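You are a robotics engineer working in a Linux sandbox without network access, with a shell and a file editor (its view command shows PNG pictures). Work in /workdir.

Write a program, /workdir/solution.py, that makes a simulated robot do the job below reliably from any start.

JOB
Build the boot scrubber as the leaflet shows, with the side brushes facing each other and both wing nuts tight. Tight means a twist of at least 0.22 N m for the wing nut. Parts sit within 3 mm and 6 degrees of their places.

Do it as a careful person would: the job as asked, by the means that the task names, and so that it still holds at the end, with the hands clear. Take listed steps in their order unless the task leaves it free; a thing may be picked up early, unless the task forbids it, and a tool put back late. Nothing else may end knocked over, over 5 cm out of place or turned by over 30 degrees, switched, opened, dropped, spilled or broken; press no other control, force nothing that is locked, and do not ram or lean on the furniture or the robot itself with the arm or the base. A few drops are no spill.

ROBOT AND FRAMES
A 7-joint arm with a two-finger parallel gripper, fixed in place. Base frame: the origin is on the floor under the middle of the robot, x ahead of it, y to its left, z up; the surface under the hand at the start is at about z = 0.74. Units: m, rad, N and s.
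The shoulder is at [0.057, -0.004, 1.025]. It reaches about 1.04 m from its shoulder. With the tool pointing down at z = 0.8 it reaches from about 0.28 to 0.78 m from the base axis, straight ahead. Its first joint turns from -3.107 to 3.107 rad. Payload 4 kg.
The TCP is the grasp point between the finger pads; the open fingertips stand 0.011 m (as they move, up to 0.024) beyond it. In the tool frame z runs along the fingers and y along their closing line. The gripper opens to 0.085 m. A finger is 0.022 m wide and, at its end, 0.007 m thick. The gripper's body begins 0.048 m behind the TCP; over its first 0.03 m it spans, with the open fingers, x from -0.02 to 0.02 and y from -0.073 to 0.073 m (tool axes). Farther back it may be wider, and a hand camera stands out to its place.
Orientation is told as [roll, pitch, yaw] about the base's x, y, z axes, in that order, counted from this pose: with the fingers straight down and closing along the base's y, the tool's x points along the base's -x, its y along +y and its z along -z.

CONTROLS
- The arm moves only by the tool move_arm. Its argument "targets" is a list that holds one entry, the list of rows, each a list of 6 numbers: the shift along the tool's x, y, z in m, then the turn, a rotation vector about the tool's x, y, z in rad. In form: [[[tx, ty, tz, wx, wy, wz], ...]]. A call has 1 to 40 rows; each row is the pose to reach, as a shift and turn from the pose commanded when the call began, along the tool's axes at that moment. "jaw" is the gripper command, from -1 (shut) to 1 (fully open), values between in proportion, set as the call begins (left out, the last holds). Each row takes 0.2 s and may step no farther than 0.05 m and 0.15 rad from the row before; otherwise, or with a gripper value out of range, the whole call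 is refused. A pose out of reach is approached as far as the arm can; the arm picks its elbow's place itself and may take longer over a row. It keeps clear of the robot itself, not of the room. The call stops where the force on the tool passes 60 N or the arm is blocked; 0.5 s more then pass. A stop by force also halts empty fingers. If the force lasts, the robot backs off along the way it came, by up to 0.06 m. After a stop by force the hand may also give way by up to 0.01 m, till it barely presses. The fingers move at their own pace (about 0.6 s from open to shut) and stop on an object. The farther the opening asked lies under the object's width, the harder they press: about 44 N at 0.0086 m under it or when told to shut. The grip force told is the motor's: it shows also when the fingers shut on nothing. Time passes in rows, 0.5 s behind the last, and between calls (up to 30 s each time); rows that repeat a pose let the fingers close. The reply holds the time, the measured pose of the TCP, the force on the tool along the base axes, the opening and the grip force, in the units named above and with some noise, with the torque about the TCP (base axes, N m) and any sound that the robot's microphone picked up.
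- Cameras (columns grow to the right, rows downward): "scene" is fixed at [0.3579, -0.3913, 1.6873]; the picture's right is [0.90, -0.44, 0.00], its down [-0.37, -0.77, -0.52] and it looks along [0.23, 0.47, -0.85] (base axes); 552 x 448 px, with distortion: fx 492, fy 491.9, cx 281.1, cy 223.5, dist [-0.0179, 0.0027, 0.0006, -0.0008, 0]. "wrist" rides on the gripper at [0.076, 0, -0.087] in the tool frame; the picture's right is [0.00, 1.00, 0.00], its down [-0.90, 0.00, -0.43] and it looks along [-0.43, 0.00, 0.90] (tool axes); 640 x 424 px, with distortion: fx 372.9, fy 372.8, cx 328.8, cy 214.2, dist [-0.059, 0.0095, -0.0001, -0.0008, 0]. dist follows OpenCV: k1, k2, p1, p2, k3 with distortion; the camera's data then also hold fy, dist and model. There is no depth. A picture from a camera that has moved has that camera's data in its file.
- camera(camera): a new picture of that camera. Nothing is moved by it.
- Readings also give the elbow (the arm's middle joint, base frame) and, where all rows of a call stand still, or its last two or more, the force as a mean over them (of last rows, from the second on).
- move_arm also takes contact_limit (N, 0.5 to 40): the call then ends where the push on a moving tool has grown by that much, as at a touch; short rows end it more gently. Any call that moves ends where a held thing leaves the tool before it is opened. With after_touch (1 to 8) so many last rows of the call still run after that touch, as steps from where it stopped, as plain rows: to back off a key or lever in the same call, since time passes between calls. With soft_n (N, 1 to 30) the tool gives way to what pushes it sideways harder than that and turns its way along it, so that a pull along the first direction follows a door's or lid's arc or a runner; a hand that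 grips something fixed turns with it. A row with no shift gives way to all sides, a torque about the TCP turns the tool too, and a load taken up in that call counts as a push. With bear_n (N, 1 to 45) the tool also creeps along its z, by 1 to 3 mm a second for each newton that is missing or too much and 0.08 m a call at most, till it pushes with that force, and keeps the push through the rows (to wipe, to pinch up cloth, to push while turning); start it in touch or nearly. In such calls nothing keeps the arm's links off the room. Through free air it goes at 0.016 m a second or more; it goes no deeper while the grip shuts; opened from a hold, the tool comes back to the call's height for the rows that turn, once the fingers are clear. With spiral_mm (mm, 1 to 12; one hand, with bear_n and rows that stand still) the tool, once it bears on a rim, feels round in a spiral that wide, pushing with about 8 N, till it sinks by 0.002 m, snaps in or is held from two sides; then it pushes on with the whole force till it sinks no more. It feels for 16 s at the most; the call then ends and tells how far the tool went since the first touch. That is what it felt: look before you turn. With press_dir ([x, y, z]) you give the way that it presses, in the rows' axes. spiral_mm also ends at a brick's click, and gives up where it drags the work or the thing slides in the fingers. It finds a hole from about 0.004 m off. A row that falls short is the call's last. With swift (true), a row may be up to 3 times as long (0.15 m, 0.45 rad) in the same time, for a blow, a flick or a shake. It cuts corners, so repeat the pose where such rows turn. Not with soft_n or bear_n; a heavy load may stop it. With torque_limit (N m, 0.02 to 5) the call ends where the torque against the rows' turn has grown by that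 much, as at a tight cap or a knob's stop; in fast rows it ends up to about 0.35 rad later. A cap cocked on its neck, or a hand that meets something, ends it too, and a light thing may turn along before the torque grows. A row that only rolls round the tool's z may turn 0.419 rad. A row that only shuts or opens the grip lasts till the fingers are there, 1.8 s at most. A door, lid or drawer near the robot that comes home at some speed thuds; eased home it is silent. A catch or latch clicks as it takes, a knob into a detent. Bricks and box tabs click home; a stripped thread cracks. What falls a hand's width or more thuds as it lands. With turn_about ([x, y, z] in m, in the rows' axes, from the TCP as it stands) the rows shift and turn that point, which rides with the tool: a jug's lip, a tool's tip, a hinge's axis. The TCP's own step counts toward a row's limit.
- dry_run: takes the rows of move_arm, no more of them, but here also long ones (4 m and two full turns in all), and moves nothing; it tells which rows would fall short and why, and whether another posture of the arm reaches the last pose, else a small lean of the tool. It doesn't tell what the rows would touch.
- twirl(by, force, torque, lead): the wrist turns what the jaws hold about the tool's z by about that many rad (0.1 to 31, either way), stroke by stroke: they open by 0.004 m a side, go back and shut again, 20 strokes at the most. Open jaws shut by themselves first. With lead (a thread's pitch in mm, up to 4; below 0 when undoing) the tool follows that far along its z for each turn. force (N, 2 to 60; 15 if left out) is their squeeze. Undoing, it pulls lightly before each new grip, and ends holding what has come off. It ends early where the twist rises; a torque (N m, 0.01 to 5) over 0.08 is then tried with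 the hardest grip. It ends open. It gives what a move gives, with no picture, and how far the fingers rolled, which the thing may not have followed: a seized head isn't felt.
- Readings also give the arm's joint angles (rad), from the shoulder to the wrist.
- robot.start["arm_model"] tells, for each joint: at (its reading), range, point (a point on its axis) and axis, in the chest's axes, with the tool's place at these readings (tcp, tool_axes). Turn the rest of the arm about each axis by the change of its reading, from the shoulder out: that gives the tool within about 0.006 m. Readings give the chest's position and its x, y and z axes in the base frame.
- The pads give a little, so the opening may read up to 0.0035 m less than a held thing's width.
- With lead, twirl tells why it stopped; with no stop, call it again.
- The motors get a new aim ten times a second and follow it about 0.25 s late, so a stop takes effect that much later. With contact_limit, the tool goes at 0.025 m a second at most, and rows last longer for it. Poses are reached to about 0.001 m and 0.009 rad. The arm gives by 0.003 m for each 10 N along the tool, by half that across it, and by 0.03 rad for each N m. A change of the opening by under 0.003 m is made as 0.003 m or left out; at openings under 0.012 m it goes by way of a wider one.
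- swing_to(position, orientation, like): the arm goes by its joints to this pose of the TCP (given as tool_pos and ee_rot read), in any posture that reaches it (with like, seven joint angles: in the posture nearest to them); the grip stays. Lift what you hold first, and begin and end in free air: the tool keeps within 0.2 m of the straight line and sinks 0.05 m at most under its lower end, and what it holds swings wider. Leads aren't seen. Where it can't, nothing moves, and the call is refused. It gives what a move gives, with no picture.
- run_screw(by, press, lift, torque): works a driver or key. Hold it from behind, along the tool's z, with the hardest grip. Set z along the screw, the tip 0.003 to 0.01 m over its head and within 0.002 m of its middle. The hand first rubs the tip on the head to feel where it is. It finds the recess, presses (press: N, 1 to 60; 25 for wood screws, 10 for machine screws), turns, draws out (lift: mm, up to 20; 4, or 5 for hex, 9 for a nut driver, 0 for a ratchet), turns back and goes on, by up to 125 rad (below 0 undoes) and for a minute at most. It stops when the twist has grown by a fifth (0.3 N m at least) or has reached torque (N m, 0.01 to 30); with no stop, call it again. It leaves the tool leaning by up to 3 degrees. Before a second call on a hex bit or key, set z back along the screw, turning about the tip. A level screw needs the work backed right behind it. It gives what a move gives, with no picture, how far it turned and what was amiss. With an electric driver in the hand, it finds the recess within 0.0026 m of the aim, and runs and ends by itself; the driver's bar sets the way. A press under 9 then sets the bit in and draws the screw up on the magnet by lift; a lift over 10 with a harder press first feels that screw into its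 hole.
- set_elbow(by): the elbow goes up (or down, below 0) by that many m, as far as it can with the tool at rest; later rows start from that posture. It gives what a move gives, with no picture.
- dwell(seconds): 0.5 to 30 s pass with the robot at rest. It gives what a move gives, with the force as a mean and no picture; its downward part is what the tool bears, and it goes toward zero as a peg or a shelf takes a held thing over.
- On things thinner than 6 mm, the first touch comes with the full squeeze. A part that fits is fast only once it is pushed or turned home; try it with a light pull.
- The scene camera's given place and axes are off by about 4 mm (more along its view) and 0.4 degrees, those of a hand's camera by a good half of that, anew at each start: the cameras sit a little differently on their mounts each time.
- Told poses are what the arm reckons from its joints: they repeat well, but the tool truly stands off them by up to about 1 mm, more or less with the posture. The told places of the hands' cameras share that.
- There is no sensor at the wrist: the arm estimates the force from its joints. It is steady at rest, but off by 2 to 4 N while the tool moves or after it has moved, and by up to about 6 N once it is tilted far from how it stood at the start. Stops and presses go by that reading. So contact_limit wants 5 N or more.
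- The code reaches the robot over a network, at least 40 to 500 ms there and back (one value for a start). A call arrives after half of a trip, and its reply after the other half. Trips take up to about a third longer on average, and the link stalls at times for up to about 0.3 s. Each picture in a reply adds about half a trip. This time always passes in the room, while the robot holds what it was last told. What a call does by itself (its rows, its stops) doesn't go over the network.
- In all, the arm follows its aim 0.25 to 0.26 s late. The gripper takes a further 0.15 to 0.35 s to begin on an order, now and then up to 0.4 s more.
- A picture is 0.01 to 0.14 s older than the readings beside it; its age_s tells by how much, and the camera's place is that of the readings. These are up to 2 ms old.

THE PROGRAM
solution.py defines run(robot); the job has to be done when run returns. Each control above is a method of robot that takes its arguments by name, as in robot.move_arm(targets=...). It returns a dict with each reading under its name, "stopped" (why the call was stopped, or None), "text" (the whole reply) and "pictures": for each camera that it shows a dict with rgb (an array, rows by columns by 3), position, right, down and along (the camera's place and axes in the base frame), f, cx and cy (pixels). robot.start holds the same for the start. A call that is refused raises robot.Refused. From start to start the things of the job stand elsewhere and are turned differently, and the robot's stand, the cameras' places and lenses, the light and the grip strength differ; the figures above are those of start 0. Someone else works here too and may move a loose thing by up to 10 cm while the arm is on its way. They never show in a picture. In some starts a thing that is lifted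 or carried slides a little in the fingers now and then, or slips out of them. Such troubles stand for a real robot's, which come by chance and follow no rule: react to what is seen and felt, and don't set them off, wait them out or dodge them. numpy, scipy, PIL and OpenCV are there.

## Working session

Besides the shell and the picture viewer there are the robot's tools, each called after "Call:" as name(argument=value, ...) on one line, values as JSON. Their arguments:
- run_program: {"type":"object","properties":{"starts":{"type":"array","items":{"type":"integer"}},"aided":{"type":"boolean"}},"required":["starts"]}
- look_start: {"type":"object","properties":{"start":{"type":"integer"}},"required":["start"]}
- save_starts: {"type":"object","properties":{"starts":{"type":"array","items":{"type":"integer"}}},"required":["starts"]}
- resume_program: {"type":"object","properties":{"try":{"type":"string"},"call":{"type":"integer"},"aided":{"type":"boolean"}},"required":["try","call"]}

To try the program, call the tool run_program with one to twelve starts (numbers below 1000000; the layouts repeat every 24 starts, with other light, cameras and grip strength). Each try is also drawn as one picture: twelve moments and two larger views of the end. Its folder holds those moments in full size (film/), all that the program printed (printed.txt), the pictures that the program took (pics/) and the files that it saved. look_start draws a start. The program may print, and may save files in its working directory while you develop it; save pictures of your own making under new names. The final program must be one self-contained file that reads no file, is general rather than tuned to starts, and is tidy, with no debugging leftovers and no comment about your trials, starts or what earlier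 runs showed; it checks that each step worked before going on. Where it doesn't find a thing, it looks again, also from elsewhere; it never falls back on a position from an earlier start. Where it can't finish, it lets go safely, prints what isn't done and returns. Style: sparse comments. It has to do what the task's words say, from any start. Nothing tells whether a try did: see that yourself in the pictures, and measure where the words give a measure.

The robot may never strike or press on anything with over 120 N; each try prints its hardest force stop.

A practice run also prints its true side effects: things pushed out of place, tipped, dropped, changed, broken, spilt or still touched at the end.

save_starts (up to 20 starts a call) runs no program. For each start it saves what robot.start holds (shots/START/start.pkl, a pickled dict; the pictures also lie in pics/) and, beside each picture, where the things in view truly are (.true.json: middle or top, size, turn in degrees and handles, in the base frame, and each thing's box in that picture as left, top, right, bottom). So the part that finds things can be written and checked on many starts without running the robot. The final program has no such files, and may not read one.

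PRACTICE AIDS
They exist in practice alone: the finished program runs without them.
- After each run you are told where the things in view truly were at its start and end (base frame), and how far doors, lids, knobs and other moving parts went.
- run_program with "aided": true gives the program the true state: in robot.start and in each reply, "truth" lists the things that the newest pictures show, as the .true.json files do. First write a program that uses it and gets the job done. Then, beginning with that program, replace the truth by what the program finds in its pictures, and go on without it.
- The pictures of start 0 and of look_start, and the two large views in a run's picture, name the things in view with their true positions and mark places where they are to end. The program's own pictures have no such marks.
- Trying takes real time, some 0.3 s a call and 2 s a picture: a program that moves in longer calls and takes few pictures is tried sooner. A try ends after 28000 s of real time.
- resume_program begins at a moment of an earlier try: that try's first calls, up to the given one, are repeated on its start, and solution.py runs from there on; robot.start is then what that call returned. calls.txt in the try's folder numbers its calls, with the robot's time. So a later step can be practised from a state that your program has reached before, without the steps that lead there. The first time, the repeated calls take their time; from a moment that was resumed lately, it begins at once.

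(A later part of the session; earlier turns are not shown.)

```bash
cd /workdir/runs; grep -v '^\[[0-9]*\]    \.' 016_start21/log.txt | grep -v '  look' | cut -c1-260 | tail -n +28 | head -70
```

```text
[67] PLAN spot [0.54, 0.52, 0.78, -1.0, 0.05, -1.62] sole brush [897.4, 436.7, 741.1] yaw -22.6 tilt 0.0 m27962x err [0.4, -0.3, 1.1] tyaw -23.0 ttilt 0 polar [0.93, 0.5, 0.79, -0.52, -0.86, -0.54] w 34.0 open 0.085 0.3s
[69] EXTRA out of reach, approached as far as the arm can: row 1
[70] PLAN spot [0.54, 0.52, 0.78, -1.0, 0.05, -1.62] sole brush [897.4, 436.7, 741.1] yaw -22.6 tilt 0.0 m0x err [0.4, -0.3, 1.1] tyaw -23.0 ttilt 0 polar [0.93, 0.5, 0.79, -0.52, -0.86, -0.54] w 34.0 open 0.085 0.3s
[75] EXTRA stopped in row 3: the force on the tool changed by as much as was asked; the commanded pose now lies on the ro
[77] PLAN seat sole brush [541.4, 244.6, 740.0] yaw -63.1 tilt 0.0 m0 err [-138.6, 148.6, -12.0] tyaw -89.0 ttilt 0 polar [0.54, 0.47, 0.77, 0.0, 0.0, -1.57] w 39.6 open 0.066 0.0s
[79] PLAN seat sole brush [542.9, 243.3, 740.0] yaw 116.4 tilt 0.0 m26 err [-0.1, 1.3, 0.0] tyaw -64.0 ttilt 0 polar [0.54, 0.47, 0.77, 0.0, 0.0, -1.58] w 39.6 open 0.066 0.0s
[85] HOLD sole brush 0.81 mid [-0.2, 0.2, 0.6] turn [0.0, 0.0, 0.0] err [-0.2, -0.6, -0.5] tyaw 91.0 ttilt 0
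[85] BASE True [720.0, 96.6, 740.0] yaw -88.8 tilt 0.0 share 0.62 [0.76, 0.36]
[90] BASE True [719.2, 94.8, 738.6] yaw -88.4 tilt 0.0 share 0.69 [0.84, 0.8]
[90] SEATED sole brush True [[0.78, 0.95, -2.32, -0.01, 0.22, 0.85]] err [-0.8, -2.1, -1.4] tyaw 91.0 ttilt 0
[90] PLAN seat riser sleeve [551.5, 59.8, 740.0] yaw -70.0 tilt 0.0 m19 err [-0.5, -0.2, 0.0] tyaw -74.0 ttilt 0 polar [0.5, 0.12, 0.79, 0.0, 0.0, 0.0] w 22.0 open 0.048 0.0s
[92] PLAN seat riser sleeve [551.8, 59.3, 740.0] yaw 162.5 tilt 0.0 m36 err [-0.2, -0.7, 0.0] tyaw -74.0 ttilt 0 polar [0.5, 0.12, 0.79, 0.0, 0.0, 0.0] w 22.0 open 0.048 0.0s
[97] HOLD riser sleeve 0.64 mid [-0.1, 0.3, -0.7] turn [-0.1, 0.0, 0.0] err [0.2, 0.5, 1.6] tyaw 11.0 ttilt 1
[97] BASE True [720.3, 96.5, 739.7] yaw -88.9 tilt 0.0 share 0.75 [0.84, 0.32]
[102] BASE True [719.3, 97.1, 740.0] yaw -88.7 tilt 0.0 share 0.75 [0.82, 0.33]
[102] SEATED riser sleeve True [[0.81, 0.87, -0.45, 0.17, 0.51, 0.18]] err [-0.6, 0.1, 0.0] tyaw 14.0 ttilt 0
[102] PLAN seat riser sleeve [674.2, 281.3, 740.0] yaw 118.2 tilt 0.0 m29 err [0.2, 0.3, 0.0] tyaw -106.0 ttilt 0 polar [0.68, 0.43, 0.79, 0.0, 0.0, 0.0] w 22.0 open 0.048 0.0s
[104] PLAN seat riser sleeve [673.5, 280.6, 740.0] yaw 144.0 tilt 0.0 m37 err [-0.5, -0.4, 0.0] tyaw -106.0 ttilt 0 polar [0.67, 0.43, 0.79, 0.0, 0.0, 0.0] w 22.0 open 0.048 0.0s
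[109] HOLD riser sleeve 0.67 mid [0.3, 0.1, -1.0] turn [0.1, 0.0, 0.0] err [-0.7, 0.9, 1.2] tyaw 141.0 ttilt 0
[109] BASE True [719.5, 96.8, 740.2] yaw -88.6 tilt 0.0 share 0.71 [0.87, 0.33]
[114] BASE True [719.5, 96.6, 740.5] yaw -88.7 tilt 0.0 share 0.69 [0.84, 0.33]
[114] SEATED riser sleeve True [[0.74, 0.93, -0.22, 0.13, 0.7, 0.05]] err [0.3, 0.5, 0.5] tyaw 140.0 ttilt 0
[114] PLAN seat side brush [612.0, 426.5, 740.0] yaw 66.2 tilt 0.0 m26 err [-0.1, 0.7, 0.5] tyaw 156.0 ttilt 0 polar [0.7, 0.64, 0.78, 0.0, 0.0, 0.51] w 52.0 open 0.078 0.0s
[117] PLAN seat side brush [612.1, 426.1, 740.0] yaw 66.2 tilt 0.0 m37 err [0.1, 0.3, 0.5] tyaw 156.0 ttilt 0 polar [0.7, 0.64, 0.78, 0.0, 0.0, 0.51] w 52.0 open 0.078 0.0s
[122] HOLD side brush 0.85 mid [0.1, 0.3, -0.7] turn [0.1, 0.0, 0.0] err [0.2, 0.4, 0.3] tyaw 91.0 ttilt 1
[122] BASE True [719.5, 96.6, 740.1] yaw -88.7 tilt 0.0 share 0.56 [0.81, 0.6]
[127] BASE True [719.6, 96.7, 739.8] yaw -88.6 tilt 0.0 share 0.61 [0.8, 0.95]
[127] SEATED side brush True [[0.93, 0.94, 0.2, 0.8, 0.25, 0.36]] err [-0.3, -0.3, 0.3] tyaw 91.0 ttilt 0
[127] PLAN seat side brush [481.1, -75.1, 740.0] yaw 72.6 tilt 0.0 m6 err [0.6, 0.3, 0.5] tyaw 163.0 ttilt 0 polar [0.44, -0.18, 0.78, 0.0, 0.0, -1.69] w 52.0 open 0.078 0.0s
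[129] PLAN seat side brush [481.5, -75.4, 740.0] yaw 72.4 tilt 0.0 m37 err [0.9, 0.0, 0.5] tyaw 163.0 ttilt 0 polar [0.44, -0.18, 0.78, 0.0, 0.0, -1.7] w 52.0 open 0.078 0.0s
[133] EXTRA stopped in row 4: the held thing left the tool; the commanded pose is now the measured one
[133] SETBACK the side brush slipped out of the fingers
[144] EXAMINE [496.3, -81.5, 760.0] [[0.91, 0.93, 1.0]] ['side brush [481.3, -75.6, 740.4] yaw 72.2 tilt 0.0 m46162x err [-0.3, -0.3, 0.9] tyaw 162.0 ttilt 0'] 4s
[144] SEARCHED side brush ['side brush [481.3, -75.6, 740.4] yaw 72.2 tilt 0.0 m41546x err [-0.3, -0.3, 0.9] tyaw 162.0 ttilt 0']
[144] PLAN seat side brush [481.3, -75.6, 740.4] yaw 72.2 tilt 0.0 m41546x err [-0.3, -0.3, 0.9] tyaw 162.0 ttilt 0 polar [0.44, -0.18, 0.78, 0.0, 0.0, -1.7] w 52.0 open 0.078 0.0s
[146] PLAN seat side brush [481.3, -75.6, 740.4] yaw 72.2 tilt 0.0 m0x err [-0.3, -0.3, 0.9] tyaw 162.0 ttilt 0 polar [0.44, -0.18, 0.78, 0.0, 0.0, -1.7] w 52.0 open 0.078 0.0s
[150] EXTRA stopped in row 15: the held thing left the tool; the commanded pose is now the measured one
[150] SETBACK the side brush slipped out of the fingers
[161] EXAMINE [597.1, -66.4, 760.0] [[0.81, 0.82, 1.0]] ['side brush [589.6, -87.3, 754.6] yaw -38.2 tilt 89.6 m38590x err [-0.6, 0.3, 0.8] tyaw 52.0 ttilt 90'] 4s
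[161] SEARCHED side brush ['side brush [589.6, -87.3, 754.6] yaw -38.2 tilt 89.6 m34731x err [-0.6, 0.3, 0.8] tyaw 52.0 ttilt 90']
[161] PLAN spot [0.54, -0.31, 0.78, 1.17, 0.07, 0.06] side brush [589.6, -87.3, 754.6] yaw -38.2 tilt 89.6 m34731x err [-0.6, 0.3, 0.8] tyaw 52.0 ttilt 90 polar [0.55, -0.13, 0.8, 0.01, 0.0, -0.54] w 35.0 open 0.061 0.6s
[163] PLAN spot [0.54, -0.31, 0.78, 1.17, 0.07, 0.06] side brush [589.6, -87.3, 754.6] yaw -38.2 tilt 89.6 m0x err [-0.6, 0.3, 0.8] tyaw 52.0 ttilt 90 polar [0.55, -0.13, 0.8, 0.01, 0.0, -0.54] w 35.0 open 0.061 0.6s
[166] SETBACK the fingers did not close on what they should have
[177] EXAMINE [617.4, -79.4, 760.0] [[0.84, 0.83, 1.0]] ['side brush [589.5, -87.3, 754.6] yaw -38.2 tilt 89.7 m38614x err [0.3, 0.4, 0.8] tyaw -51.0 ttilt 90'] 4s
[177] SEARCHED side brush ['side brush [589.5, -87.3, 754.6] yaw -38.2 tilt 89.7 m34752x err [0.3, 0.4, 0.8] tyaw -51.0 ttilt 90']
[177] PLAN spot [0.54, -0.31, 0.78, 1.17, 0.07, 0.06] side brush [589.5, -87.3, 754.6] yaw -38.2 tilt 89.7 m34752x err [0.3, 0.4, 0.8] tyaw -51.0 ttilt 90 polar [0.55, -0.13, 0.8, 0.0, 0.0, -0.54] w 35.0 open 0.061 0.7s
[179] PLAN spot [0.54, -0.31, 0.78, 1.17, 0.07, 0.06] side brush [589.5, -87.3, 754.6] yaw -38.2 tilt 89.7 m0x err [0.3, 0.4, 0.8] tyaw -51.0 ttilt 90 polar [0.55, -0.13, 0.8, 0.0, 0.0, -0.54] w 35.0 open 0.061 0.7s
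[182] SETBACK the fingers did not close on what they should have
[193] EXAMINE [613.0, -74.3, 760.0] [[0.83, 0.83, 1.0]] ['side brush [590.2, -87.2, 754.7] yaw -38.1 tilt 89.7 m38739x err [0.0, 0.5, 0.8] tyaw -132.0 ttilt 90'] 4s
[193] SEARCHED side brush ['side brush [590.2, -87.2, 754.7] yaw -38.1 tilt 89.7 m34865x err [0.0, 0.5, 0.8] tyaw -132.0 ttilt 90']
[193] PLAN spot [0.54, -0.31, 0.78, 1.17, 0.07, 0.06] side brush [590.2, -87.2, 754.7] yaw -38.1 tilt 89.7 m34865x err [0.0, 0.5, 0.8] tyaw -132.0 ttilt 90 polar [0.55, -0.13, 0.8, 0.0, 0.0, -0.54] w 35.0 open 0.061 0.6s
[195] PLAN spot [0.54, -0.31, 0.78, 1.17, 0.07, 0.06] side brush [590.2, -87.2, 754.7] yaw -38.1 tilt 89.7 m0x err [0.0, 0.5, 0.8] tyaw -132.0 ttilt 90 polar [0.55, -0.13, 0.8, 0.0, 0.0, -0.54] w 35.0 open 0.061 0.6s
[198] SETBACK the fingers did not close on what they should have
[209] EXAMINE [620.2, -80.1, 760.0] [[0.84, 0.82, 1.0]] ['side brush [589.8, -87.2, 755.1] yaw -38.2 tilt 89.9 m38607x err [-0.3, 0.5, 1.1] tyaw 86.0 ttilt 90'] 4s
[209] SEARCHED side brush ['side brush [589.8, -87.2, 755.1] yaw -38.2 tilt 89.9 m34746x err [-0.3, 0.5, 1.1] tyaw 86.0 ttilt 90']
[209] PLAN spot [0.54, -0.31, 0.78, 1.17, 0.07, 0.06] side brush [589.8, -87.2, 755.1] yaw -38.2 tilt 89.9 m34746x err [-0.3, 0.5, 1.1] tyaw 86.0 ttilt 90 polar [0.55, -0.13, 0.8, 0.0, 0.0, -0.54] w 35.0 open 0.061 0.6s
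[211] PLAN spot [0.54, -0.31, 0.78, 1.17, 0.07, 0.06] side brush [589.8, -87.2, 755.1] yaw -38.2 tilt 89.9 m0x err [-0.3, 0.5, 1.1] tyaw 86.0 ttilt 90 polar [0.55, -0.13, 0.8, 0.0, 0.0, -0.54] w 35.0 open 0.061 0.7s
[214] SETBACK the fingers did not close on what they should have
[225] EXAMINE [601.9, -66.0, 760.0] [[0.84, 0.82, 1.0]] ['side brush [590.2, -86.9, 754.9] yaw -38.1 tilt 89.8 m38507x err [0.1, 0.7, 1.0] tyaw 67.0 ttilt 90'] 4s
[225] SEARCHED side brush ['side brush [590.2, -86.9, 754.9] yaw -38.1 tilt 89.8 m34656x err [0.1, 0.7, 1.0] tyaw 67.0 ttilt 90']
[225] PLAN spot [0.54, -0.31, 0.78, 1.17, 0.07, 0.06] side brush [590.2, -86.9, 754.9] yaw -38.1 tilt 89.8 m34656x err [0.1, 0.7, 1.0] tyaw 67.0 ttilt 90 polar [0.55, -0.13, 0.8, 0.0, 0.0, -0.54] w 35.0 open 0.061 0.6s
[227] PLAN spot [0.54, -0.31, 0.78, 1.17, 0.07, 0.06] side brush [590.2, -86.9, 754.9] yaw -38.1 tilt 89.8 m0x err [0.1, 0.7, 1.0] tyaw 67.0 ttilt 90 polar [0.55, -0.13, 0.8, 0.0, 0.0, -0.54] w 35.0 open 0.061 0.6s
[230] SETBACK the fingers did not close on what they should have
[241] EXTRA out of reach, approached as far as the arm can: row 1
[242] EXAMINE [612.7, -74.4, 760.0] [[0.81, 0.81, 1.0]] ['side brush [590.2, -86.8, 754.5] yaw -38.1 tilt 89.7 m37850x err [0.0, -0.2, 0.6] tyaw 36.0 ttilt 90'] 4s
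[242] SEARCHED side brush ['side brush [590.2, -86.8, 754.5] yaw -38.1 tilt 89.7 m34065x err [0.0, -0.2, 0.6] tyaw 36.0 ttilt 90']
[242] PLAN spot [0.54, -0.31, 0.78, 1.17, 0.07, 0.06] side brush [590.2, -86.8, 754.5] yaw -38.1 tilt 89.7 m34065x err [0.0, -0.2, 0.6] tyaw 36.0 ttilt 90 polar [0.55, -0.13, 0.8, 0.01, 0.0, -0.54] w 35.0 open 0.061 0.6s
[244] PLAN spot [0.54, -0.31, 0.78, 1.17, 0.07, 0.06] side brush [590.2, -86.8, 754.5] yaw -38.1 tilt 89.7 m0x err [0.0, -0.2, 0.6] tyaw 36.0 ttilt 90 polar [0.55, -0.13, 0.8, 0.01, 0.0, -0.54] w 35.0 open 0.061 0.6s
[247] SETBACK the fingers did not close on what they should have
[258] EXAMINE [611.6, -72.9, 760.0] [[0.82, 0.82, 1.0]] ['side brush [589.9, -86.9, 754.0] yaw -38.1 tilt 89.3 m38240x err [-0.3, -0.3, 0.3] tyaw -115.0 ttilt 90'] 3s
```

```bash
cd /workdir/runs; grep -v '^\[[0-9]*\]    \.' 016_start15/log.txt | grep -v '  look' | grep -v HOLD| cut -c1-200 | head -60
```

```text
[11] LOCATE [706.6, 161.2, 740.0] yaw -176.5 tilt 0.0
[19] CAL [-1.3, 0.2, -2.2] [703.4, 159.9, 740.0] yaw -176.6 tilt 0.0 err [-0.6, -0.1, 0.5] tyaw 3.0 ttilt 0
[19]   loose riser sleeve [626.4, 356.6, 740.0] yaw -125.4 tilt 0.0 m25 err [-1.6, 0.6, 0.0] tyaw 49.0 ttilt 0
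[19]   loose sole brush [583.3, -8.1, 740.0] yaw -170.7 tilt 0.0 m24 err [-0.7, -0.1, 0.0] tyaw 9.0 ttilt 0
[19]   loose side brush [780.2, 545.7, 740.0] yaw 11.5 tilt 0.0 m24 err [-1.4, 0.0, 0.5] tyaw 101.0 ttilt 0
[19]   loose wing nut [708.4, -2.3, 740.0] yaw 98.0 tilt 0.0 m22 err [0.4, 0.7, 0.0] tyaw 99.0 ttilt 0
[19]   loose sole brush [791.2, 393.9, 740.0] yaw -130.9 tilt 0.0 m21 err [0.2, -0.1, 0.0] tyaw 48.0 ttilt 0
[19]   loose riser sleeve [598.8, -128.5, 740.0] yaw 108.5 tilt 0.0 m20 err [-1.2, 0.5, 0.0] tyaw -176.0 ttilt 0
[19]   loose side brush [648.3, -240.9, 740.0] yaw 117.1 tilt 0.0 m18 err [-1.0, 0.6, 0.5] tyaw -153.0 ttilt 0
[19]   loose wing nut [531.5, 117.9, 740.0] yaw -9.1 tilt 0.0 m16 err [1.5, -4.1, 0.0] tyaw -24.0 ttilt 0
[19] CLEAR wing nut [531.5, 117.9, 740.0] yaw -9.1 tilt 0.0 m16 err [1.5, -4.1, 0.0] tyaw -24.0 ttilt 0
[19] CLEAR wing nut [531.5, 117.9, 740.0] yaw -9.1 tilt 0.0 m16 err [1.5, -4.1, 0.0] tyaw -24.0 ttilt 0
[22] CLEAR wing nut [529.0, 122.2, 740.0] yaw 156.1 tilt 0.0 m33 err [-1.0, 0.2, 0.0] tyaw -24.0 ttilt 0
[24] CLEAR wing nut [528.9, 122.2, 740.0] yaw -24.1 tilt 0.0 m32 err [-1.1, 0.2, 0.0] tyaw -24.0 ttilt 0
[29] EXTRA stopped in row 3: the force on the tool changed by as much as was asked; the commanded pose now lies on the ro
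[33] BASE True [702.6, 160.0, 739.9] yaw -176.6 tilt 0.0 share 0.75 [0.9, 0.99]
[37] EXTRA stopped in row 4: the held thing left the tool; the commanded pose is now the measured one
[41] BASE True [697.5, 158.0, 740.5] yaw -177.8 tilt 0.0 share 0.79 [0.91, 0.55]
[41] DRAWN [-72.8, -16.4] [697.5, 158.0, 740.5] yaw -177.8 tilt 0.0
[43] BASE True [696.6, 158.1, 740.1] yaw -177.7 tilt 0.0 share 0.75 [0.9, 0.99]
[47] EXTRA stopped in row 4: the held thing left the tool; the commanded pose is now the measured one
[51] BASE True [694.7, 157.8, 740.6] yaw -177.9 tilt 0.0 share 0.81 [0.91, 0.56]
[51] DRAWN [-66.5, -14.7] [694.7, 157.8, 740.6] yaw -177.9 tilt 0.0
[53] BASE True [694.5, 157.2, 740.5] yaw -177.9 tilt 0.0 share 0.76 [0.89, 0.99]
[57] EXTRA stopped in row 4: the held thing left the tool; the commanded pose is now the measured one
[61] BASE True [693.9, 157.1, 740.8] yaw -178.3 tilt 0.0 share 0.80 [0.91, 0.57]
[61] DRAWN [-63.7, -14.1] [693.9, 157.1, 740.8] yaw -178.3 tilt 0.0
[63] BASE True [693.7, 156.8, 741.0] yaw -178.1 tilt 0.0 share 0.76 [0.9, 0.99]
[67] EXTRA stopped in row 4: the held thing left the tool; the commanded pose is now the measured one
[71] BASE True [691.1, 156.4, 741.0] yaw -178.7 tilt 0.0 share 0.82 [0.91, 0.58]
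[71] DRAWN [-62.8, -13.8] [691.1, 156.4, 741.0] yaw -178.7 tilt 0.0
[73] BASE True [690.2, 156.6, 740.3] yaw -178.6 tilt 0.0 share 0.75 [0.89, 0.99]
[77] EXTRA stopped in row 4: the held thing left the tool; the commanded pose is now the measured one
[81] BASE True [688.3, 155.4, 740.8] yaw -179.1 tilt 0.0 share 0.80 [0.91, 0.59]
[81] DRAWN [-59.8, -13.1] [688.3, 155.4, 740.8] yaw -179.1 tilt 0.0
[83] BASE True [687.9, 155.0, 740.4] yaw -179.0 tilt 0.0 share 0.74 [0.9, 0.99]
[87] EXTRA stopped in row 3: the held thing left the tool; the commanded pose is now the measured one
[91] BASE True [683.3, 152.7, 740.9] yaw 179.6 tilt 0.0 share 0.82 [0.91, 0.63]
[91] DRAWN [-56.8, -12.4] [683.3, 152.7, 740.9] yaw 179.6 tilt 0.0
[93] BASE True [681.9, 153.2, 740.2] yaw 179.7 tilt 0.0 share 0.74 [0.89, 0.99]
[97] EXTRA stopped in row 3: the held thing left the tool; the commanded pose is now the measured one
[101] BASE True [678.6, 152.7, 741.0] yaw 179.4 tilt 0.0 share 0.83 [0.91, 0.65]
[101] DRAWN [-51.1, -10.9] [678.6, 152.7, 741.0] yaw 179.4 tilt 0.0
[103] BASE True [677.1, 152.6, 740.3] yaw 179.4 tilt 0.0 share 0.74 [0.88, 0.99]
[107] EXTRA stopped in row 3: the held thing left the tool; the commanded pose is now the measured one
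[111] BASE True [675.8, 151.6, 741.2] yaw 178.8 tilt 0.0 share 0.80 [0.91, 0.67]
[111] DRAWN [-46.6, -9.9] [675.8, 151.6, 741.2] yaw 178.8 tilt 0.0
[113] BASE True [675.0, 151.3, 740.7] yaw 178.8 tilt 0.0 share 0.75 [0.89, 0.99]
[117] EXTRA stopped in row 3: the held thing left the tool; the commanded pose is now the measured one
[121] BASE True [672.0, 149.4, 740.9] yaw 177.7 tilt 0.0 share 0.82 [0.92, 0.69]
[121] DRAWN [-43.5, -9.2] [672.0, 149.4, 740.9] yaw 177.7 tilt 0.0
[123] BASE True [670.3, 149.2, 740.2] yaw 177.8 tilt 0.0 share 0.74 [0.89, 0.99]
[127] EXTRA stopped in row 2: the held thing left the tool; the commanded pose is now the measured one
[131] BASE True [669.3, 148.8, 740.9] yaw 177.1 tilt 0.0 share 0.84 [0.91, 0.71]
[131] DRAWN [-39.0, -8.1] [669.3, 148.8, 740.9] yaw 177.1 tilt 0.0
[133] BASE True [668.6, 148.3, 740.7] yaw 177.1 tilt 0.0 share 0.73 [0.89, 0.99]
[137] EXTRA stopped in row 2: the held thing left the tool; the commanded pose is now the measured one
[141] BASE True [664.7, 146.3, 741.0] yaw 175.9 tilt 0.0 share 0.85 [0.92, 0.75]
[141] DRAWN [-36.1, -7.4] [664.7, 146.3, 741.0] yaw 175.9 tilt 0.0
[143] BASE True [664.1, 146.4, 741.0] yaw 176.0 tilt 0.0 share 0.70 [0.89, 1.0]
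```

```bash
cd /workdir/runs; sed -n '/^\[33\]/,/^\[41\]/p' 016_start15/log.txt | cut -c1-300; echo; sed -n '/^\[163\]/,/^\[168\]/p' 016_start21/log.txt | cut -c1-260; echo; grep -n -B8 -A1 'DRAWN' 016_start4/log.txt | cut -c1-260 | head -50; grep -c DRAWN 016_*/log.txt
```

```text
[33]   look 12 t 82
[33] BASE True [702.6, 160.0, 739.9] yaw -176.6 tilt 0.0 share 0.75 [0.9, 0.99]
[34]    . move 2 {'jaw': -0.29} p [779.0, 162.7, 924.4] r [0.002, 0.148, -2.925] F [2.3, -1.5, -0.7] Mz 0.15 w 0.0304 0.0 q [0.134, -0.122, 1.491, 0.024]
[35]    . move 5 {'contact_limit': 12} p [792.8, 165.4, 835.9] r [0.002, 0.148, -2.923] F [0.9, -1.0, 0.1] Mz 0.11 w 0.0304 0.1 q [0.127, -0.124, 1.316, 0.03]
[36]    . move 1 {'jaw': -1.0} p [792.6, 165.3, 835.4] r [0.002, 0.148, -2.915] F [1.2, -0.5, 0.2] Mz 0.15 w 0.008 23.9 q [0.126, -0.122, 1.316, 0.04]
[37]    . move 4  p [733.1, 151.5, 835.5] r [0.002, 0.152, -2.915] F [3.3, 1.1, -0.2] Mz 0.12 w 0.0 17.5 q [0.113, -0.112, 1.045, 0.065] stopped in row 4: the held thing left the tool; the commanded pose is now the measured one
[37] EXTRA stopped in row 4: the held thing left the tool; the commanded pose is now the measured one
[38]    . move 1 {'jaw': -0.29} p [733.5, 151.6, 835.7] r [0.002, 0.149, -2.916] F [3.0, 1.2, 0.5] Mz 0.12 w 0.0301 0.0 q [0.115, -0.112, 1.054, 0.065]
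[39]    . move 4  p [732.7, 151.5, 899.9] r [0.002, 0.149, -2.916] F [1.7, -1.3, 1.3] Mz 0.12 w 0.0301 0.1 q [0.117, -0.103, 1.199, 0.056]
[40]    . move 8 {'jaw': 1.0} p [630.0, 152.5, 1000.1] r [-0.002, 0.005, -2.885] F [0.2, -2.2, -0.4] Mz 0.0 w 0.0851 0.1 q [0.105, -0.072, 1.463, 0.04]
[41]   look 13 t 99

[163]   look 45 t 375
[163] PLAN spot [0.54, -0.31, 0.78, 1.17, 0.07, 0.06] side brush [589.6, -87.3, 754.6] yaw -38.2 tilt 89.6 m0x err [-0.6, 0.3, 0.8] tyaw 52.0 ttilt 90 polar [0.55, -0.13, 0.8, 0.01, 0.0, -0.54] w 35.0 open 0.061 0.6s
[164]    . move 1 {'jaw': 0.44} p [602.8, -70.4, 893.2] r [-0.007, -0.002, 2.475] F [-0.3, 1.3, 2.0] Mz -0.04 w 0.0612 0.0 q [0.257, -0.192, 1.096, -0.389]
[165]    . move 5 {'contact_limit': 12} p [603.2, -69.9, 802.7] r [-0.007, -0.001, 2.474] F [0.0, 0.6, 2.1] Mz 0.16 w 0.0612 0.0 q [0.229, -0.223, 0.888, -0.363]
[166]    . move 1 {'jaw': -1.0} p [603.3, -69.8, 803.0] r [-0.007, -0.001, 2.474] F [0.1, 0.5, 2.2] Mz 0.14 w 0.0409 21.7 q [0.229, -0.223, 0.888, -0.363]
[166] SETBACK the fingers did not close on what they should have
[167]    . move 1 {'jaw': 0.29} p [603.2, -69.8, 802.9] r [-0.007, -0.001, 2.474] F [0.1, 0.6, 2.2] Mz 0.14 w 0.0556 0.1 q [0.229, -0.223, 0.888, -0.363]
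[168]    . move 3  p [602.9, -70.3, 843.5] r [-0.007, 0.0, 2.475] F [0.1, -0.4, 2.1] Mz 0.0 w 0.0556 0.1 q [0.241, -0.208, 0.977, -0.375]

48-[33]    . move 1 {'jaw': -1.0} p [793.8, 186.1, 835.5] r [0.002, 0.15, -2.894] F [1.3, 2.8, 1.6] Mz -0.3 w 0.008 32.7 q [0.204, -0.199, 1.358, 0.047]
49-[34]    . move 5  p [715.9, 167.3, 835.8] r [-0.002, 0.15, -2.892] F [0.0, 0.2, -0.1] Mz -0.06 w 0.0 26.9 q [0.185, -0.183, 1.016, 0.106] stopped in row 5: the held thing left the tool; the commanded pose is now the measured one
50-[34] EXTRA stopped in row 5: the held thing left the tool; the commanded pose is now the measured one
51-[35]    . move 1 {'jaw': -0.29} p [715.8, 167.4, 835.5] r [0.0, 0.15, -2.894] F [-2.1, -0.2, 0.2] Mz 0.02 w 0.0301 0.0 q [0.187, -0.183, 1.014, 0.103]
52-[36]    . move 4  p [715.9, 167.3, 900.5] r [0.0, 0.15, -2.894] F [-0.9, 2.0, -0.8] Mz -0.3 w 0.0301 0.0 q [0.19, -0.168, 1.161, 0.089]
53-[37]    . move 7 {'jaw': 1.0} p [654.6, 99.9, 1000.6] r [0.003, 0.002, -2.976] F [1.5, -0.6, -0.7] Mz -0.05 w 0.0851 0.0 q [0.211, -0.141, 1.508, 0.079]
54-[38]   look 12 t 81
55-[38] BASE True [671.9, 117.9, 739.7] yaw 43.9 tilt 0.0 share 0.66 [0.91, 0.87]
56:[38] DRAWN [-77.7, -19.7] [671.9, 117.9, 739.7] yaw 43.9 tilt 0.0
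57-[39]    . move 5 {'jaw': 1.0} p [721.8, 177.6, 944.0] r [-0.003, -0.002, -2.881] F [1.0, -0.1, -0.9] Mz 0.07 w 0.0851 0.2 q [0.18, -0.164, 1.688, 0.037]
--
61-[42]    . move 5 {'contact_limit': 12} p [737.1, 181.9, 834.0] r [-0.003, -0.004, -2.881] F [0.3, -0.2, -0.6] Mz -0.01 w 0.0304 0.0 q [0.169, -0.162, 1.456, 0.047]
62-[43]    . move 1 {'jaw': -1.0} p [737.1, 181.8, 834.4] r [0.003, 0.003, -2.881] F [1.3, 0.3, -2.4] Mz -0.24 w 0.008 32.2 q [0.173, -0.159, 1.436, 0.045]
63-[44]    . move 2  p [718.5, 184.0, 834.4] r [-0.005, 0.022, -2.876] F [13.0, 9.3, -0.6] Mz -0.09 w 0.008 33.1 q [0.164, -0.155, 1.302, 0.061]
64-[45]    . move 1 {'jaw': -0.29} p [717.8, 184.4, 834.5] r [-0.005, 0.019, -2.874] F [2.5, -0.1, -0.8] Mz 0.03 w 0.0296 0.0 q [0.164, -0.155, 1.311, 0.061]
65-[46]    . move 4  p [715.3, 175.5, 900.9] r [0.002, 0.002, -2.883] F [0.1, -0.7, 1.1] Mz -0.12 w 0.0296 0.0 q [0.168, -0.145, 1.496, 0.049]
66-[47]    . move 7 {'jaw': 1.0} p [654.1, 106.9, 1000.4] r [0.004, 0.004, -2.962] F [0.4, -0.9, 0.0] Mz -0.05 w 0.0851 0.1 q [0.18, -0.12, 1.506, 0.07]
67-[48]   look 14 t 96
68-[48] BASE True [660.1, 116.6, 739.9] yaw 47.8 tilt 0.0 share 0.68 [0.91, 0.93]
69:[48] DRAWN [-22.4, -6.0] [660.1, 116.6, 739.9] yaw 47.8 tilt 0.0
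70-[49]    . move 5 {'jaw': 1.0} p [719.5, 184.3, 943.5] r [-0.002, 0.0, -2.873] F [1.1, -1.4, -1.1] Mz -0.16 w 0.0851 0.0 q [0.154, -0.138, 1.679, 0.03]
--
74-[52]    . move 5 {'contact_limit': 12} p [721.1, 185.3, 834.0] r [-0.003, 0.0, -2.873] F [-0.9, -0.5, 1.8] Mz -0.08 w 0.0296 0.0 q [0.141, -0.134, 1.367, 0.049]
75-[53]    . move 1 {'jaw': -1.0} p [721.2, 185.1, 834.0] r [-0.002, 0.0, -2.873] F [-1.5, 0.3, 2.1] Mz 0.02 w 0.008 32.8 q [0.143, -0.133, 1.367, 0.047]
76-[54]    . move 1  p [716.8, 186.6, 833.9] r [-0.004, 0.019, -2.87] F [10.3, 3.4, -0.1] Mz -0.23 w 0.008 32.4 q [0.14, -0.133, 1.306, 0.054]
77-[55]    . move 1 {'jaw': -0.29} p [716.9, 186.6, 833.9] r [-0.003, 0.018, -2.869] F [1.2, -1.2, -0.1] Mz -0.22 w 0.0296 0.0 q [0.14, -0.133, 1.311, 0.052]
78-[56]    . move 4  p [713.5, 182.9, 900.8] r [0.001, 0.0, -2.869] F [0.6, 0.2, -0.4] Mz -0.24 w 0.0296 0.0 q [0.143, -0.122, 1.497, 0.044]
79-[57]    . move 7 {'jaw': 1.0} p [653.3, 112.5, 999.9] r [-0.002, -0.002, -2.955] F [0.2, -0.8, -1.0] Mz -0.04 w 0.0848 0.0 q [0.152, -0.106, 1.513, 0.058]
80-[58]   look 16 t 112
81-[58] BASE True [657.6, 117.6, 740.0] yaw 49.0 tilt 0.0 share 0.67 [0.91, 0.93]
82:[58] DRAWN [-8.0, -2.2] [657.6, 117.6, 740.0] yaw 49.0 tilt 0.0
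83-[58] PLAN seat sole brush [590.8, -150.3, 740.0] yaw -157.2 tilt 0.0 m20 err [-1.2, -0.3, 0.0] tyaw 22.0 ttilt 0 polar [0.55, -0.28, 0.77, 0.0, 0.0, 0.67] w 39.6 open 0.066 0.0s
016_start0/log.txt:0
016_start12/log.txt:0
016_start15/log.txt:26
016_start16/log.txt:0
016_start18/log.txt:0
016_start20/log.txt:0
016_start21/log.txt:2
016_start4/log.txt:3
```

```bash
cd /workdir/runs; for s in 0 21 18; do echo == $s; grep -B3 -E 'SETBACK.*(slipped|loose)' 016_start$s/log.txt | grep -v EXTRA | cut -c1-215; done;  grep -E 'PLAN|EXAM|SETB|SEATED' 016_start0/log.txt | cut -c1-250
```

```text
== 0
[37]    . move 1 {'jaw': -1.0} p [642.3, 497.0, 767.0] r [-0.003, 0.251, -1.581] F [2.6, 0.4, -2.2] Mz 0.19 w 0.04 43.9 q [-0.23, 0.019, 1.244, 0.937]
[38]    . move 15  p [496.2, 394.7, 823.1] r [-0.002, 0.244, -2.297] F [3.0, 0.3, -2.7] Mz 0.03 w 0.0116 2.8 q [0.042, -0.113, 0.586, 0.218] stopped in row 13: the held thing left the tool; the commanded pose is now
[38] SETBACK the sole brush slipped out of the fingers
--
[53]    . move 5 {'contact_limit': 12} p [537.7, 436.1, 773.2] r [0.002, -0.002, -1.897] F [2.4, 1.7, 1.4] Mz 0.18 w 0.066 0.0 q [-0.065, 0.066, 1.093, 0.469]
[54]    . move 1 {'jaw': -1.0} p [537.8, 436.2, 773.6] r [0.002, -0.002, -1.897] F [2.7, 1.8, 1.7] Mz 0.15 w 0.04 43.2 q [-0.066, 0.066, 1.093, 0.469]
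[55]    . move 19  p [608.6, 197.7, 826.2] r [0.0, 0.003, -1.463] F [1.7, 2.1, 0.7] Mz 0.17 w 0.036 43.4 q [-0.173, 0.148, 1.018, 1.234]
[55] SETBACK the sole brush is coming loose
--
[112]    . move 1 {'jaw': -1.0} p [688.2, -242.5, 780.0] r [0.0, -0.002, 2.723] F [0.7, 3.3, -0.9] Mz 0.0 w 0.052 43.5 q [0.405, -0.391, 1.236, 0.127]
[113]    . move 32  p [688.5, -121.0, 834.5] r [0.0, 0.004, 2.833] F [1.1, 1.4, 0.1] Mz 0.07 w 0.026 2.7 q [0.38, -0.337, 1.211, 0.066] stopped in row 10: the held thing left the tool; the commanded pose is now the 
[113] SETBACK the side brush slipped out of the fingers
--
[129]    . move 1 {'jaw': -1.0} p [683.0, -157.4, 781.0] r [0.002, 0.004, 2.798] F [0.1, 0.8, -0.1] Mz 0.16 w 0.052 43.4 q [0.428, -0.412, 1.127, 0.129]
[130]    . move 29  p [685.9, -120.0, 836.3] r [0.0, 0.003, 2.838] F [1.6, -0.5, -0.6] Mz 0.16 w 0.0092 2.7 q [0.452, -0.398, 1.22, 0.106] stopped in row 5: the held thing left the tool; the commanded pose is now th
[130] SETBACK the side brush slipped out of the fingers
--
[165]    . move 1 {'jaw': -1.0} p [752.9, 418.6, 766.5] r [0.0, 0.501, -1.899] F [1.6, -1.3, -2.7] Mz 0.07 w 0.052 43.7 q [-0.01, -0.445, 0.942, 1.051]
[166]    . move 22  p [672.8, 370.0, 871.9] r [0.003, 0.505, -1.897] F [3.1, -0.6, -1.6] Mz 0.16 w 0.0 22.0 q [-0.047, -0.473, 0.806, 1.14] stopped in row 10: the held thing left the tool; the commanded pose is now 
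[166] SETBACK the side brush slipped out of the fingers
--
[182]    . move 1 {'jaw': -1.0} p [690.2, 386.3, 766.9] r [0.002, 0.255, -1.89] F [1.7, 0.7, -1.0] Mz 0.06 w 0.052 43.5 q [0.01, -0.22, 1.014, 0.876]
[183]    . move 17  p [678.9, 379.4, 852.9] r [0.003, 0.248, -1.89] F [3.4, -0.4, -0.6] Mz 0.08 w 0.0 23.7 q [0.01, -0.199, 1.136, 0.845] stopped in row 5: the held thing left the tool; the commanded pose is now the
[183] SETBACK the side brush slipped out of the fingers
== 21
[132]    . move 1 {'jaw': -1.0} p [492.8, -79.4, 780.8] r [-0.001, 0.004, 1.26] F [-1.2, -0.2, 1.6] Mz 0.09 w 0.052 21.7 q [0.159, -0.173, 0.597, -1.541]
[133]    . move 20  p [504.5, -75.8, 835.9] r [0.0, -0.003, 1.356] F [0.2, 0.5, 1.6] Mz 0.16 w 0.0239 2.7 q [0.133, -0.112, 0.763, -1.51] stopped in row 4: the held thing left the tool; the commanded pose is now the
[133] SETBACK the side brush slipped out of the fingers
--
[149]    . move 1 {'jaw': -1.0} p [493.0, -79.0, 781.2] r [-0.002, -0.002, 1.257] F [-0.9, 0.2, 2.6] Mz 0.09 w 0.052 21.7 q [0.436, -0.475, 0.651, -1.267]
[150]    . move 20  p [656.4, -20.4, 903.4] r [0.002, 0.001, 2.618] F [-1.1, 0.1, 1.2] Mz 0.07 w 0.022 2.9 q [0.159, -0.117, 1.229, -0.412] stopped in row 15: the held thing left the tool; the commanded pose is now 
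[150] SETBACK the side brush slipped out of the fingers
== 18
[118]    . move 1 {'jaw': -1.0} p [503.8, -258.7, 766.6] r [0.0, 0.002, 1.482] F [0.2, 1.6, 0.6] Mz -0.05 w 0.0189 33.1 q [0.464, -0.494, 0.789, -0.728]
[119]    . move 26  p [524.2, -5.1, 843.8] r [0.003, 0.0, -2.873] F [1.1, -0.4, 1.5] Mz -0.03 w 0.0 26.4 q [0.002, 0.002, 0.801, 0.281] stopped in row 21: the held thing left the tool; the commanded pose is now the 
[119] SETBACK the wing nut slipped out of the fingers
[20] PLAN seat sole brush [656.3, -26.6, 740.0] yaw 1.4 tilt 0.0 m18 err [0.3, -0.6, 0.0] tyaw 1.0 ttilt 0 polar [0.6, -0.04, 0.77, 0.0, 0.0, 0.07] w 39.6 open 0.066 0.0s
[22] PLAN seat sole brush [655.4, -26.3, 740.0] yaw 1.8 tilt 0.0 m28 err [-0.6, -0.3, 0.0] tyaw 1.0 ttilt 0 polar [0.6, -0.04, 0.77, 0.0, 0.0, 0.08] w 39.6 open 0.066 0.0s
[32] SEATED sole brush True [[0.85, 0.88, -0.42, -0.54, 0.25, 0.79]] err [-0.7, 0.1, 0.2] tyaw 96.0 ttilt 0
[32] PLAN spot [0.58, 0.74, 0.77, 0.0, -0.25, 0.0] sole brush [642.5, 519.5, 740.0] yaw -91.0 tilt 0.0 m14 err [0.5, -0.5, 0.0] tyaw 89.0 ttilt 0 polar [0.77, 0.71, 0.77, 0.19, -0.17, 0.85] w 39.6 open 0.066 0.5s
[34] PLAN spot [0.58, 0.74, 0.77, 0.0, -0.25, 0.0] sole brush [642.5, 519.7, 740.0] yaw -90.6 tilt 0.0 m26 err [0.5, -0.3, 0.0] tyaw 89.0 ttilt 0 polar [0.77, 0.71, 0.77, 0.19, -0.16, 0.85] w 39.6 open 0.066 0.5s
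[38] SETBACK the sole brush slipped out of the fingers
[49] EXAMINE [539.1, 440.8, 760.0] [[0.64, 0.76, 1.0]] ['sole brush [537.2, 435.7, 742.1] yaw 71.1 tilt 0.0 m26580x err [0.2, -0.3, 2.1] tyaw 71.0 ttilt 0'] 4s
[49] PLAN seat sole brush [537.2, 435.7, 742.1] yaw 71.1 tilt 0.0 m23922x err [0.2, -0.3, 2.1] tyaw 71.0 ttilt 0 polar [0.65, 0.74, 0.77, 0.0, 0.0, 0.5] w 39.6 open 0.066 0.0s
[51] PLAN seat sole brush [537.2, 435.7, 742.1] yaw 71.1 tilt 0.0 m0x err [0.2, -0.3, 2.1] tyaw 71.0 ttilt 0 polar [0.65, 0.74, 0.77, 0.0, 0.0, 0.5] w 39.6 open 0.066 0.0s
[55] SETBACK the sole brush is coming loose
[70] EXAMINE [417.8, 214.7, 760.0] [[0.7, 0.8, 1.0]] ['sole brush [416.6, 223.2, 741.5] yaw 92.2 tilt 0.0 m27113x err [0.6, 0.2, 1.5] tyaw 92.0 ttilt 0'] 3s
[70] PLAN seat sole brush [416.6, 223.2, 741.5] yaw 92.2 tilt 0.0 m24402x err [0.6, 0.2, 1.5] tyaw 92.0 ttilt 0 polar [0.42, 0.56, 0.77, 0.0, 0.0, 1.05] w 39.6 open 0.066 0.0s
[73] PLAN seat sole brush [416.6, 223.2, 741.5] yaw 92.2 tilt 0.0 m0x err [0.6, 0.2, 1.5] tyaw 92.0 ttilt 0 polar [0.42, 0.56, 0.77, 0.0, 0.0, 1.05] w 39.6 open 0.066 0.0s
[83] SEATED sole brush True [[0.87, 0.88, -0.41, 0.39, 1.84, 1.11]] err [0.1, -0.6, 0.3] tyaw 96.0 ttilt 0
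[83] PLAN seat riser sleeve [603.9, 378.5, 740.0] yaw 123.4 tilt 0.0 m28 err [-0.1, -0.5, 0.0] tyaw 13.0 ttilt 0 polar [0.66, 0.61, 0.79, 0.0, 0.0, 0.0] w 22.0 open 0.048 0.0s
[85] PLAN seat riser sleeve [604.0, 379.0, 740.0] yaw 129.9 tilt 0.0 m37 err [0.0, 0.0, 0.0] tyaw 13.0 ttilt 0 polar [0.66, 0.61, 0.79, 0.0, 0.0, 0.0] w 22.0 open 0.048 0.0s
[95] SEATED riser sleeve True [[0.74, 0.88, -0.16, 0.33, 0.73, 0.36]] err [0.3, -0.2, -0.1] tyaw 72.0 ttilt 0
[95] PLAN seat riser sleeve [559.1, -41.8, 740.0] yaw 144.0 tilt 0.0 m21 err [-0.9, 0.2, 0.0] tyaw 61.0 ttilt 0 polar [0.5, -0.08, 0.79, 0.0, 0.0, 0.0] w 22.0 open 0.048 0.0s
[97] PLAN seat riser sleeve [559.6, -41.5, 740.0] yaw 144.8 tilt 0.0 m37 err [-0.4, 0.5, 0.0] tyaw 61.0 ttilt 0 polar [0.5, -0.08, 0.79, 0.0, 0.0, 0.0] w 22.0 open 0.048 0.0s
[107] SEATED riser sleeve True [[0.8, 0.94, 0.67, 0.05, 1.09, 0.44]] err [0.6, -0.4, -0.3] tyaw -11.0 ttilt 0
[107] PLAN seat side brush [687.5, -229.2, 740.0] yaw -24.1 tilt 0.0 m8 err [-1.4, 0.8, 0.5] tyaw 66.0 ttilt 0 polar [0.67, -0.37, 0.78, 0.0, 0.0, -0.05] w 52.0 open 0.078 0.0s
[109] PLAN seat side brush [693.9, -231.8, 740.0] yaw -24.0 tilt 0.0 m19 err [5.0, -1.7, 0.5] tyaw 66.0 ttilt 0 polar [0.67, -0.37, 0.78, 0.0, 0.0, -0.05] w 52.0 open 0.078 0.0s
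[113] SETBACK the side brush slipped out of the fingers
[124] EXAMINE [694.8, -162.0, 760.0] [[0.91, 0.91, 1.0]] ['side brush [687.1, -146.4, 740.5] yaw -19.6 tilt 0.0 m46764x err [0.1, 0.3, 1.0] tyaw 70.0 ttilt 0'] 3s
[124] PLAN seat side brush [687.1, -146.4, 740.5] yaw -19.6 tilt 0.0 m42088x err [0.1, 0.3, 1.0] tyaw 70.0 ttilt 0 polar [0.64, -0.25, 0.78, 0.0, 0.0, -0.09] w 52.0 open 0.078 0.0s
[126] PLAN seat side brush [687.1, -146.4, 740.5] yaw -19.6 tilt 0.0 m0x err [0.1, 0.3, 1.0] tyaw 70.0 ttilt 0 polar [0.64, -0.25, 0.78, 0.0, 0.0, -0.09] w 52.0 open 0.078 0.0s
[130] SETBACK the side brush slipped out of the fingers
[141] EXAMINE [695.9, -145.4, 760.0] [[0.86, 0.91, 1.0]] ['side brush [691.5, -129.6, 740.3] yaw -29.3 tilt 0.0 m46092x err [-0.4, -0.1, 0.8] tyaw 61.0 ttilt 0'] 3s
[141] PLAN seat side brush [691.5, -129.6, 740.3] yaw -29.3 tilt 0.0 m41483x err [-0.4, -0.1, 0.8] tyaw 61.0 ttilt 0 polar [0.64, -0.22, 0.78, 0.0, 0.0, -0.29] w 52.0 open 0.078 0.0s
[143] PLAN seat side brush [691.5, -129.6, 740.3] yaw -29.3 tilt 0.0 m0x err [-0.4, -0.1, 0.8] tyaw 61.0 ttilt 0 polar [0.64, -0.22, 0.78, 0.0, 0.0, -0.29] w 52.0 open 0.078 0.0s
[160] SEATED side brush True [[0.93, 0.93, 0.36, -0.49, 0.21, 0.41]] err [-0.1, 0.7, 0.8] tyaw 96.0 ttilt 0
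[160] PLAN spot [0.6, 0.74, 0.76, -0.25, -0.43, -0.53] side brush [765.9, 419.8, 740.0] yaw -109.1 tilt 0.0 m6 err [-0.4, 0.7, 0.5] tyaw -19.0 ttilt 0 polar [0.81, 0.54, 0.77, 0.32, -0.38, 0.69] w 52.0 open 0.078 0.4s
[162] PLAN spot [0.6, 0.74, 0.76, -0.25, -0.43, -0.53] side brush [766.2, 419.5, 740.0] yaw -109.1 tilt 0.0 m37 err [-0.1, 0.5, 0.5] tyaw -19.0 ttilt 0 polar [0.81, 0.54, 0.77, 0.32, -0.38, 0.69] w 52.0 open 0.078 0.4s
[166] SETBACK the side brush slipped out of the fingers
[177] EXAMINE [697.1, 387.2, 760.0] [[0.86, 0.89, 1.0]] ['side brush [703.1, 386.0, 740.6] yaw -108.4 tilt 0.0 m44379x err [-0.3, -0.3, 1.1] tyaw -19.0 ttilt 0'] 4s
[177] PLAN spot [0.6, 0.74, 0.76, -0.13, -0.22, -0.53] side brush [703.1, 386.0, 740.6] yaw -108.4 tilt 0.0 m39941x err [-0.3, -0.3, 1.1] tyaw -19.0 ttilt 0 polar [0.74, 0.55, 0.77, 0.16, -0.19, 0.7] w 52.0 open 0.078 0.6s
[179] PLAN spot [0.6, 0.74, 0.76, -0.13, -0.22, -0.53] side brush [703.1, 386.0, 740.6] yaw -108.4 tilt 0.0 m0x err [-0.3, -0.3, 1.1] tyaw -19.0 ttilt 0 polar [0.74, 0.55, 0.77, 0.16, -0.19, 0.7] w 52.0 open 0.078 0.6s
[183] SETBACK the side brush slipped out of the fingers
[194] EXAMINE [684.1, 388.0, 760.0] [[0.89, 0.89, 1.0]] ['side brush [690.9, 391.2, 740.5] yaw -105.3 tilt 0.0 m44065x err [-0.7, 0.3, 1.0] tyaw -15.0 ttilt 0'] 3s
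[194] PLAN spot [0.58, 0.76, 0.76, 0.0, 0.0, -0.54] side brush [690.9, 391.2, 740.5] yaw -105.3 tilt 0.0 m39659x err [-0.7, 0.3, 1.0] tyaw -15.0 ttilt 0 polar [0.72, 0.55, 0.76, 0.0, 0.0, 0.75] w 52.0 open 0.078 0.6s
[197] PLAN spot [0.58, 0.76, 0.76, 0.0, 0.0, -0.54] side brush [690.9, 391.2, 740.5] yaw -105.3 tilt 0.0 m0x err [-0.7, 0.3, 1.0] tyaw -15.0 ttilt 0 polar [0.72, 0.55, 0.76, 0.0, 0.0, 0.75] w 52.0 open 0.078 0.6s
[204] PLAN seat side brush [505.7, 392.9, 740.0] yaw -167.6 tilt 0.0 m0 err [-57.9, 133.6, -51.5] tyaw 96.0 ttilt 0 polar [0.6, 0.74, 0.78, 0.0, 0.0, -0.52] w 52.0 open 0.078 0.0s
[206] PLAN seat side brush [505.0, 393.6, 740.0] yaw -167.5 tilt 0.0 m35 err [-0.6, 0.3, 0.5] tyaw -78.0 ttilt 0 polar [0.6, 0.74, 0.78, 0.0, 0.0, -0.52] w 52.0 open 0.078 0.0s
[218] SEATED side brush True [[0.91, 0.95, -0.66, -0.41, 0.17, 0.29]] err [-0.5, 0.1, 0.7] tyaw -84.0 ttilt 0
[218] PLAN seat wing nut [736.0, 53.1, 740.0] yaw -112.7 tilt 0.0 m17 err [0.0, -0.9, 0.0] tyaw -115.0 ttilt 0 polar [0.68, 0.08, 0.77, 0.0, 0.0, 1.1] w 19.0 open 0.045 0.0s
[220] PLAN seat wing nut [736.5, 54.2, 740.0] yaw -114.1 tilt 0.0 m35 err [0.5, 0.2, 0.0] tyaw -115.0 ttilt 0 polar [0.68, 0.08, 0.77, 0.0, 0.0, 1.07] w 19.0 open 0.045 0.0s
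[290] SEATED wing nut True [[0.84, 0.6, 0.16, 0.21, 0.69, 0.13]] err [0.2, -0.4, 0.3] tyaw -117.0 ttilt 0
[290] PLAN spot [0.59, 0.73, 0.77, 0.25, -0.43, 0.53] wing nut [777.8, 318.7, 740.0] yaw -34.3 tilt 0.0 m23 err [-0.2, -0.3, 0.0] tyaw -34.0 ttilt 0 polar [0.78, 0.42, 0.77, -0.43, -0.26, -1.02] w 19.0 open 0.045 0.1s
[292] PLAN spot [0.59, 0.73, 0.77, 0.25, -0.43, 0.53] wing nut [777.7, 318.7, 740.0] yaw 146.4 tilt 0.0 m35 err [-0.3, -0.3, 0.0] tyaw -34.0 ttilt 0 polar [0.78, 0.42, 0.77, -0.42, -0.27, -1.01] w 19.0 open 0.045 0.1s
[299] PLAN seat wing nut [503.1, 404.6, 740.0] yaw -107.6 tilt 0.0 m0 err [-55.9, 120.6, -97.0] tyaw -117.0 ttilt 0 polar [0.6, 0.74, 0.77, 0.0, 0.0, 0.52] w 19.0 open 0.045 0.0s
[301] PLAN seat wing nut [502.4, 404.3, 740.0] yaw -120.5 tilt 0.0 m32 err [-0.6, 0.3, 0.0] tyaw 59.0 ttilt 0 polar [0.6, 0.74, 0.77, 0.0, 0.0, 0.3] w 19.0 open 0.045 0.0s
[393] SEATED wing nut True [[0.78, 0.57, -0.16, -0.23, 0.14, 0.57]] err [0.2, 0.1, -0.1] tyaw 43.0 ttilt 0
```

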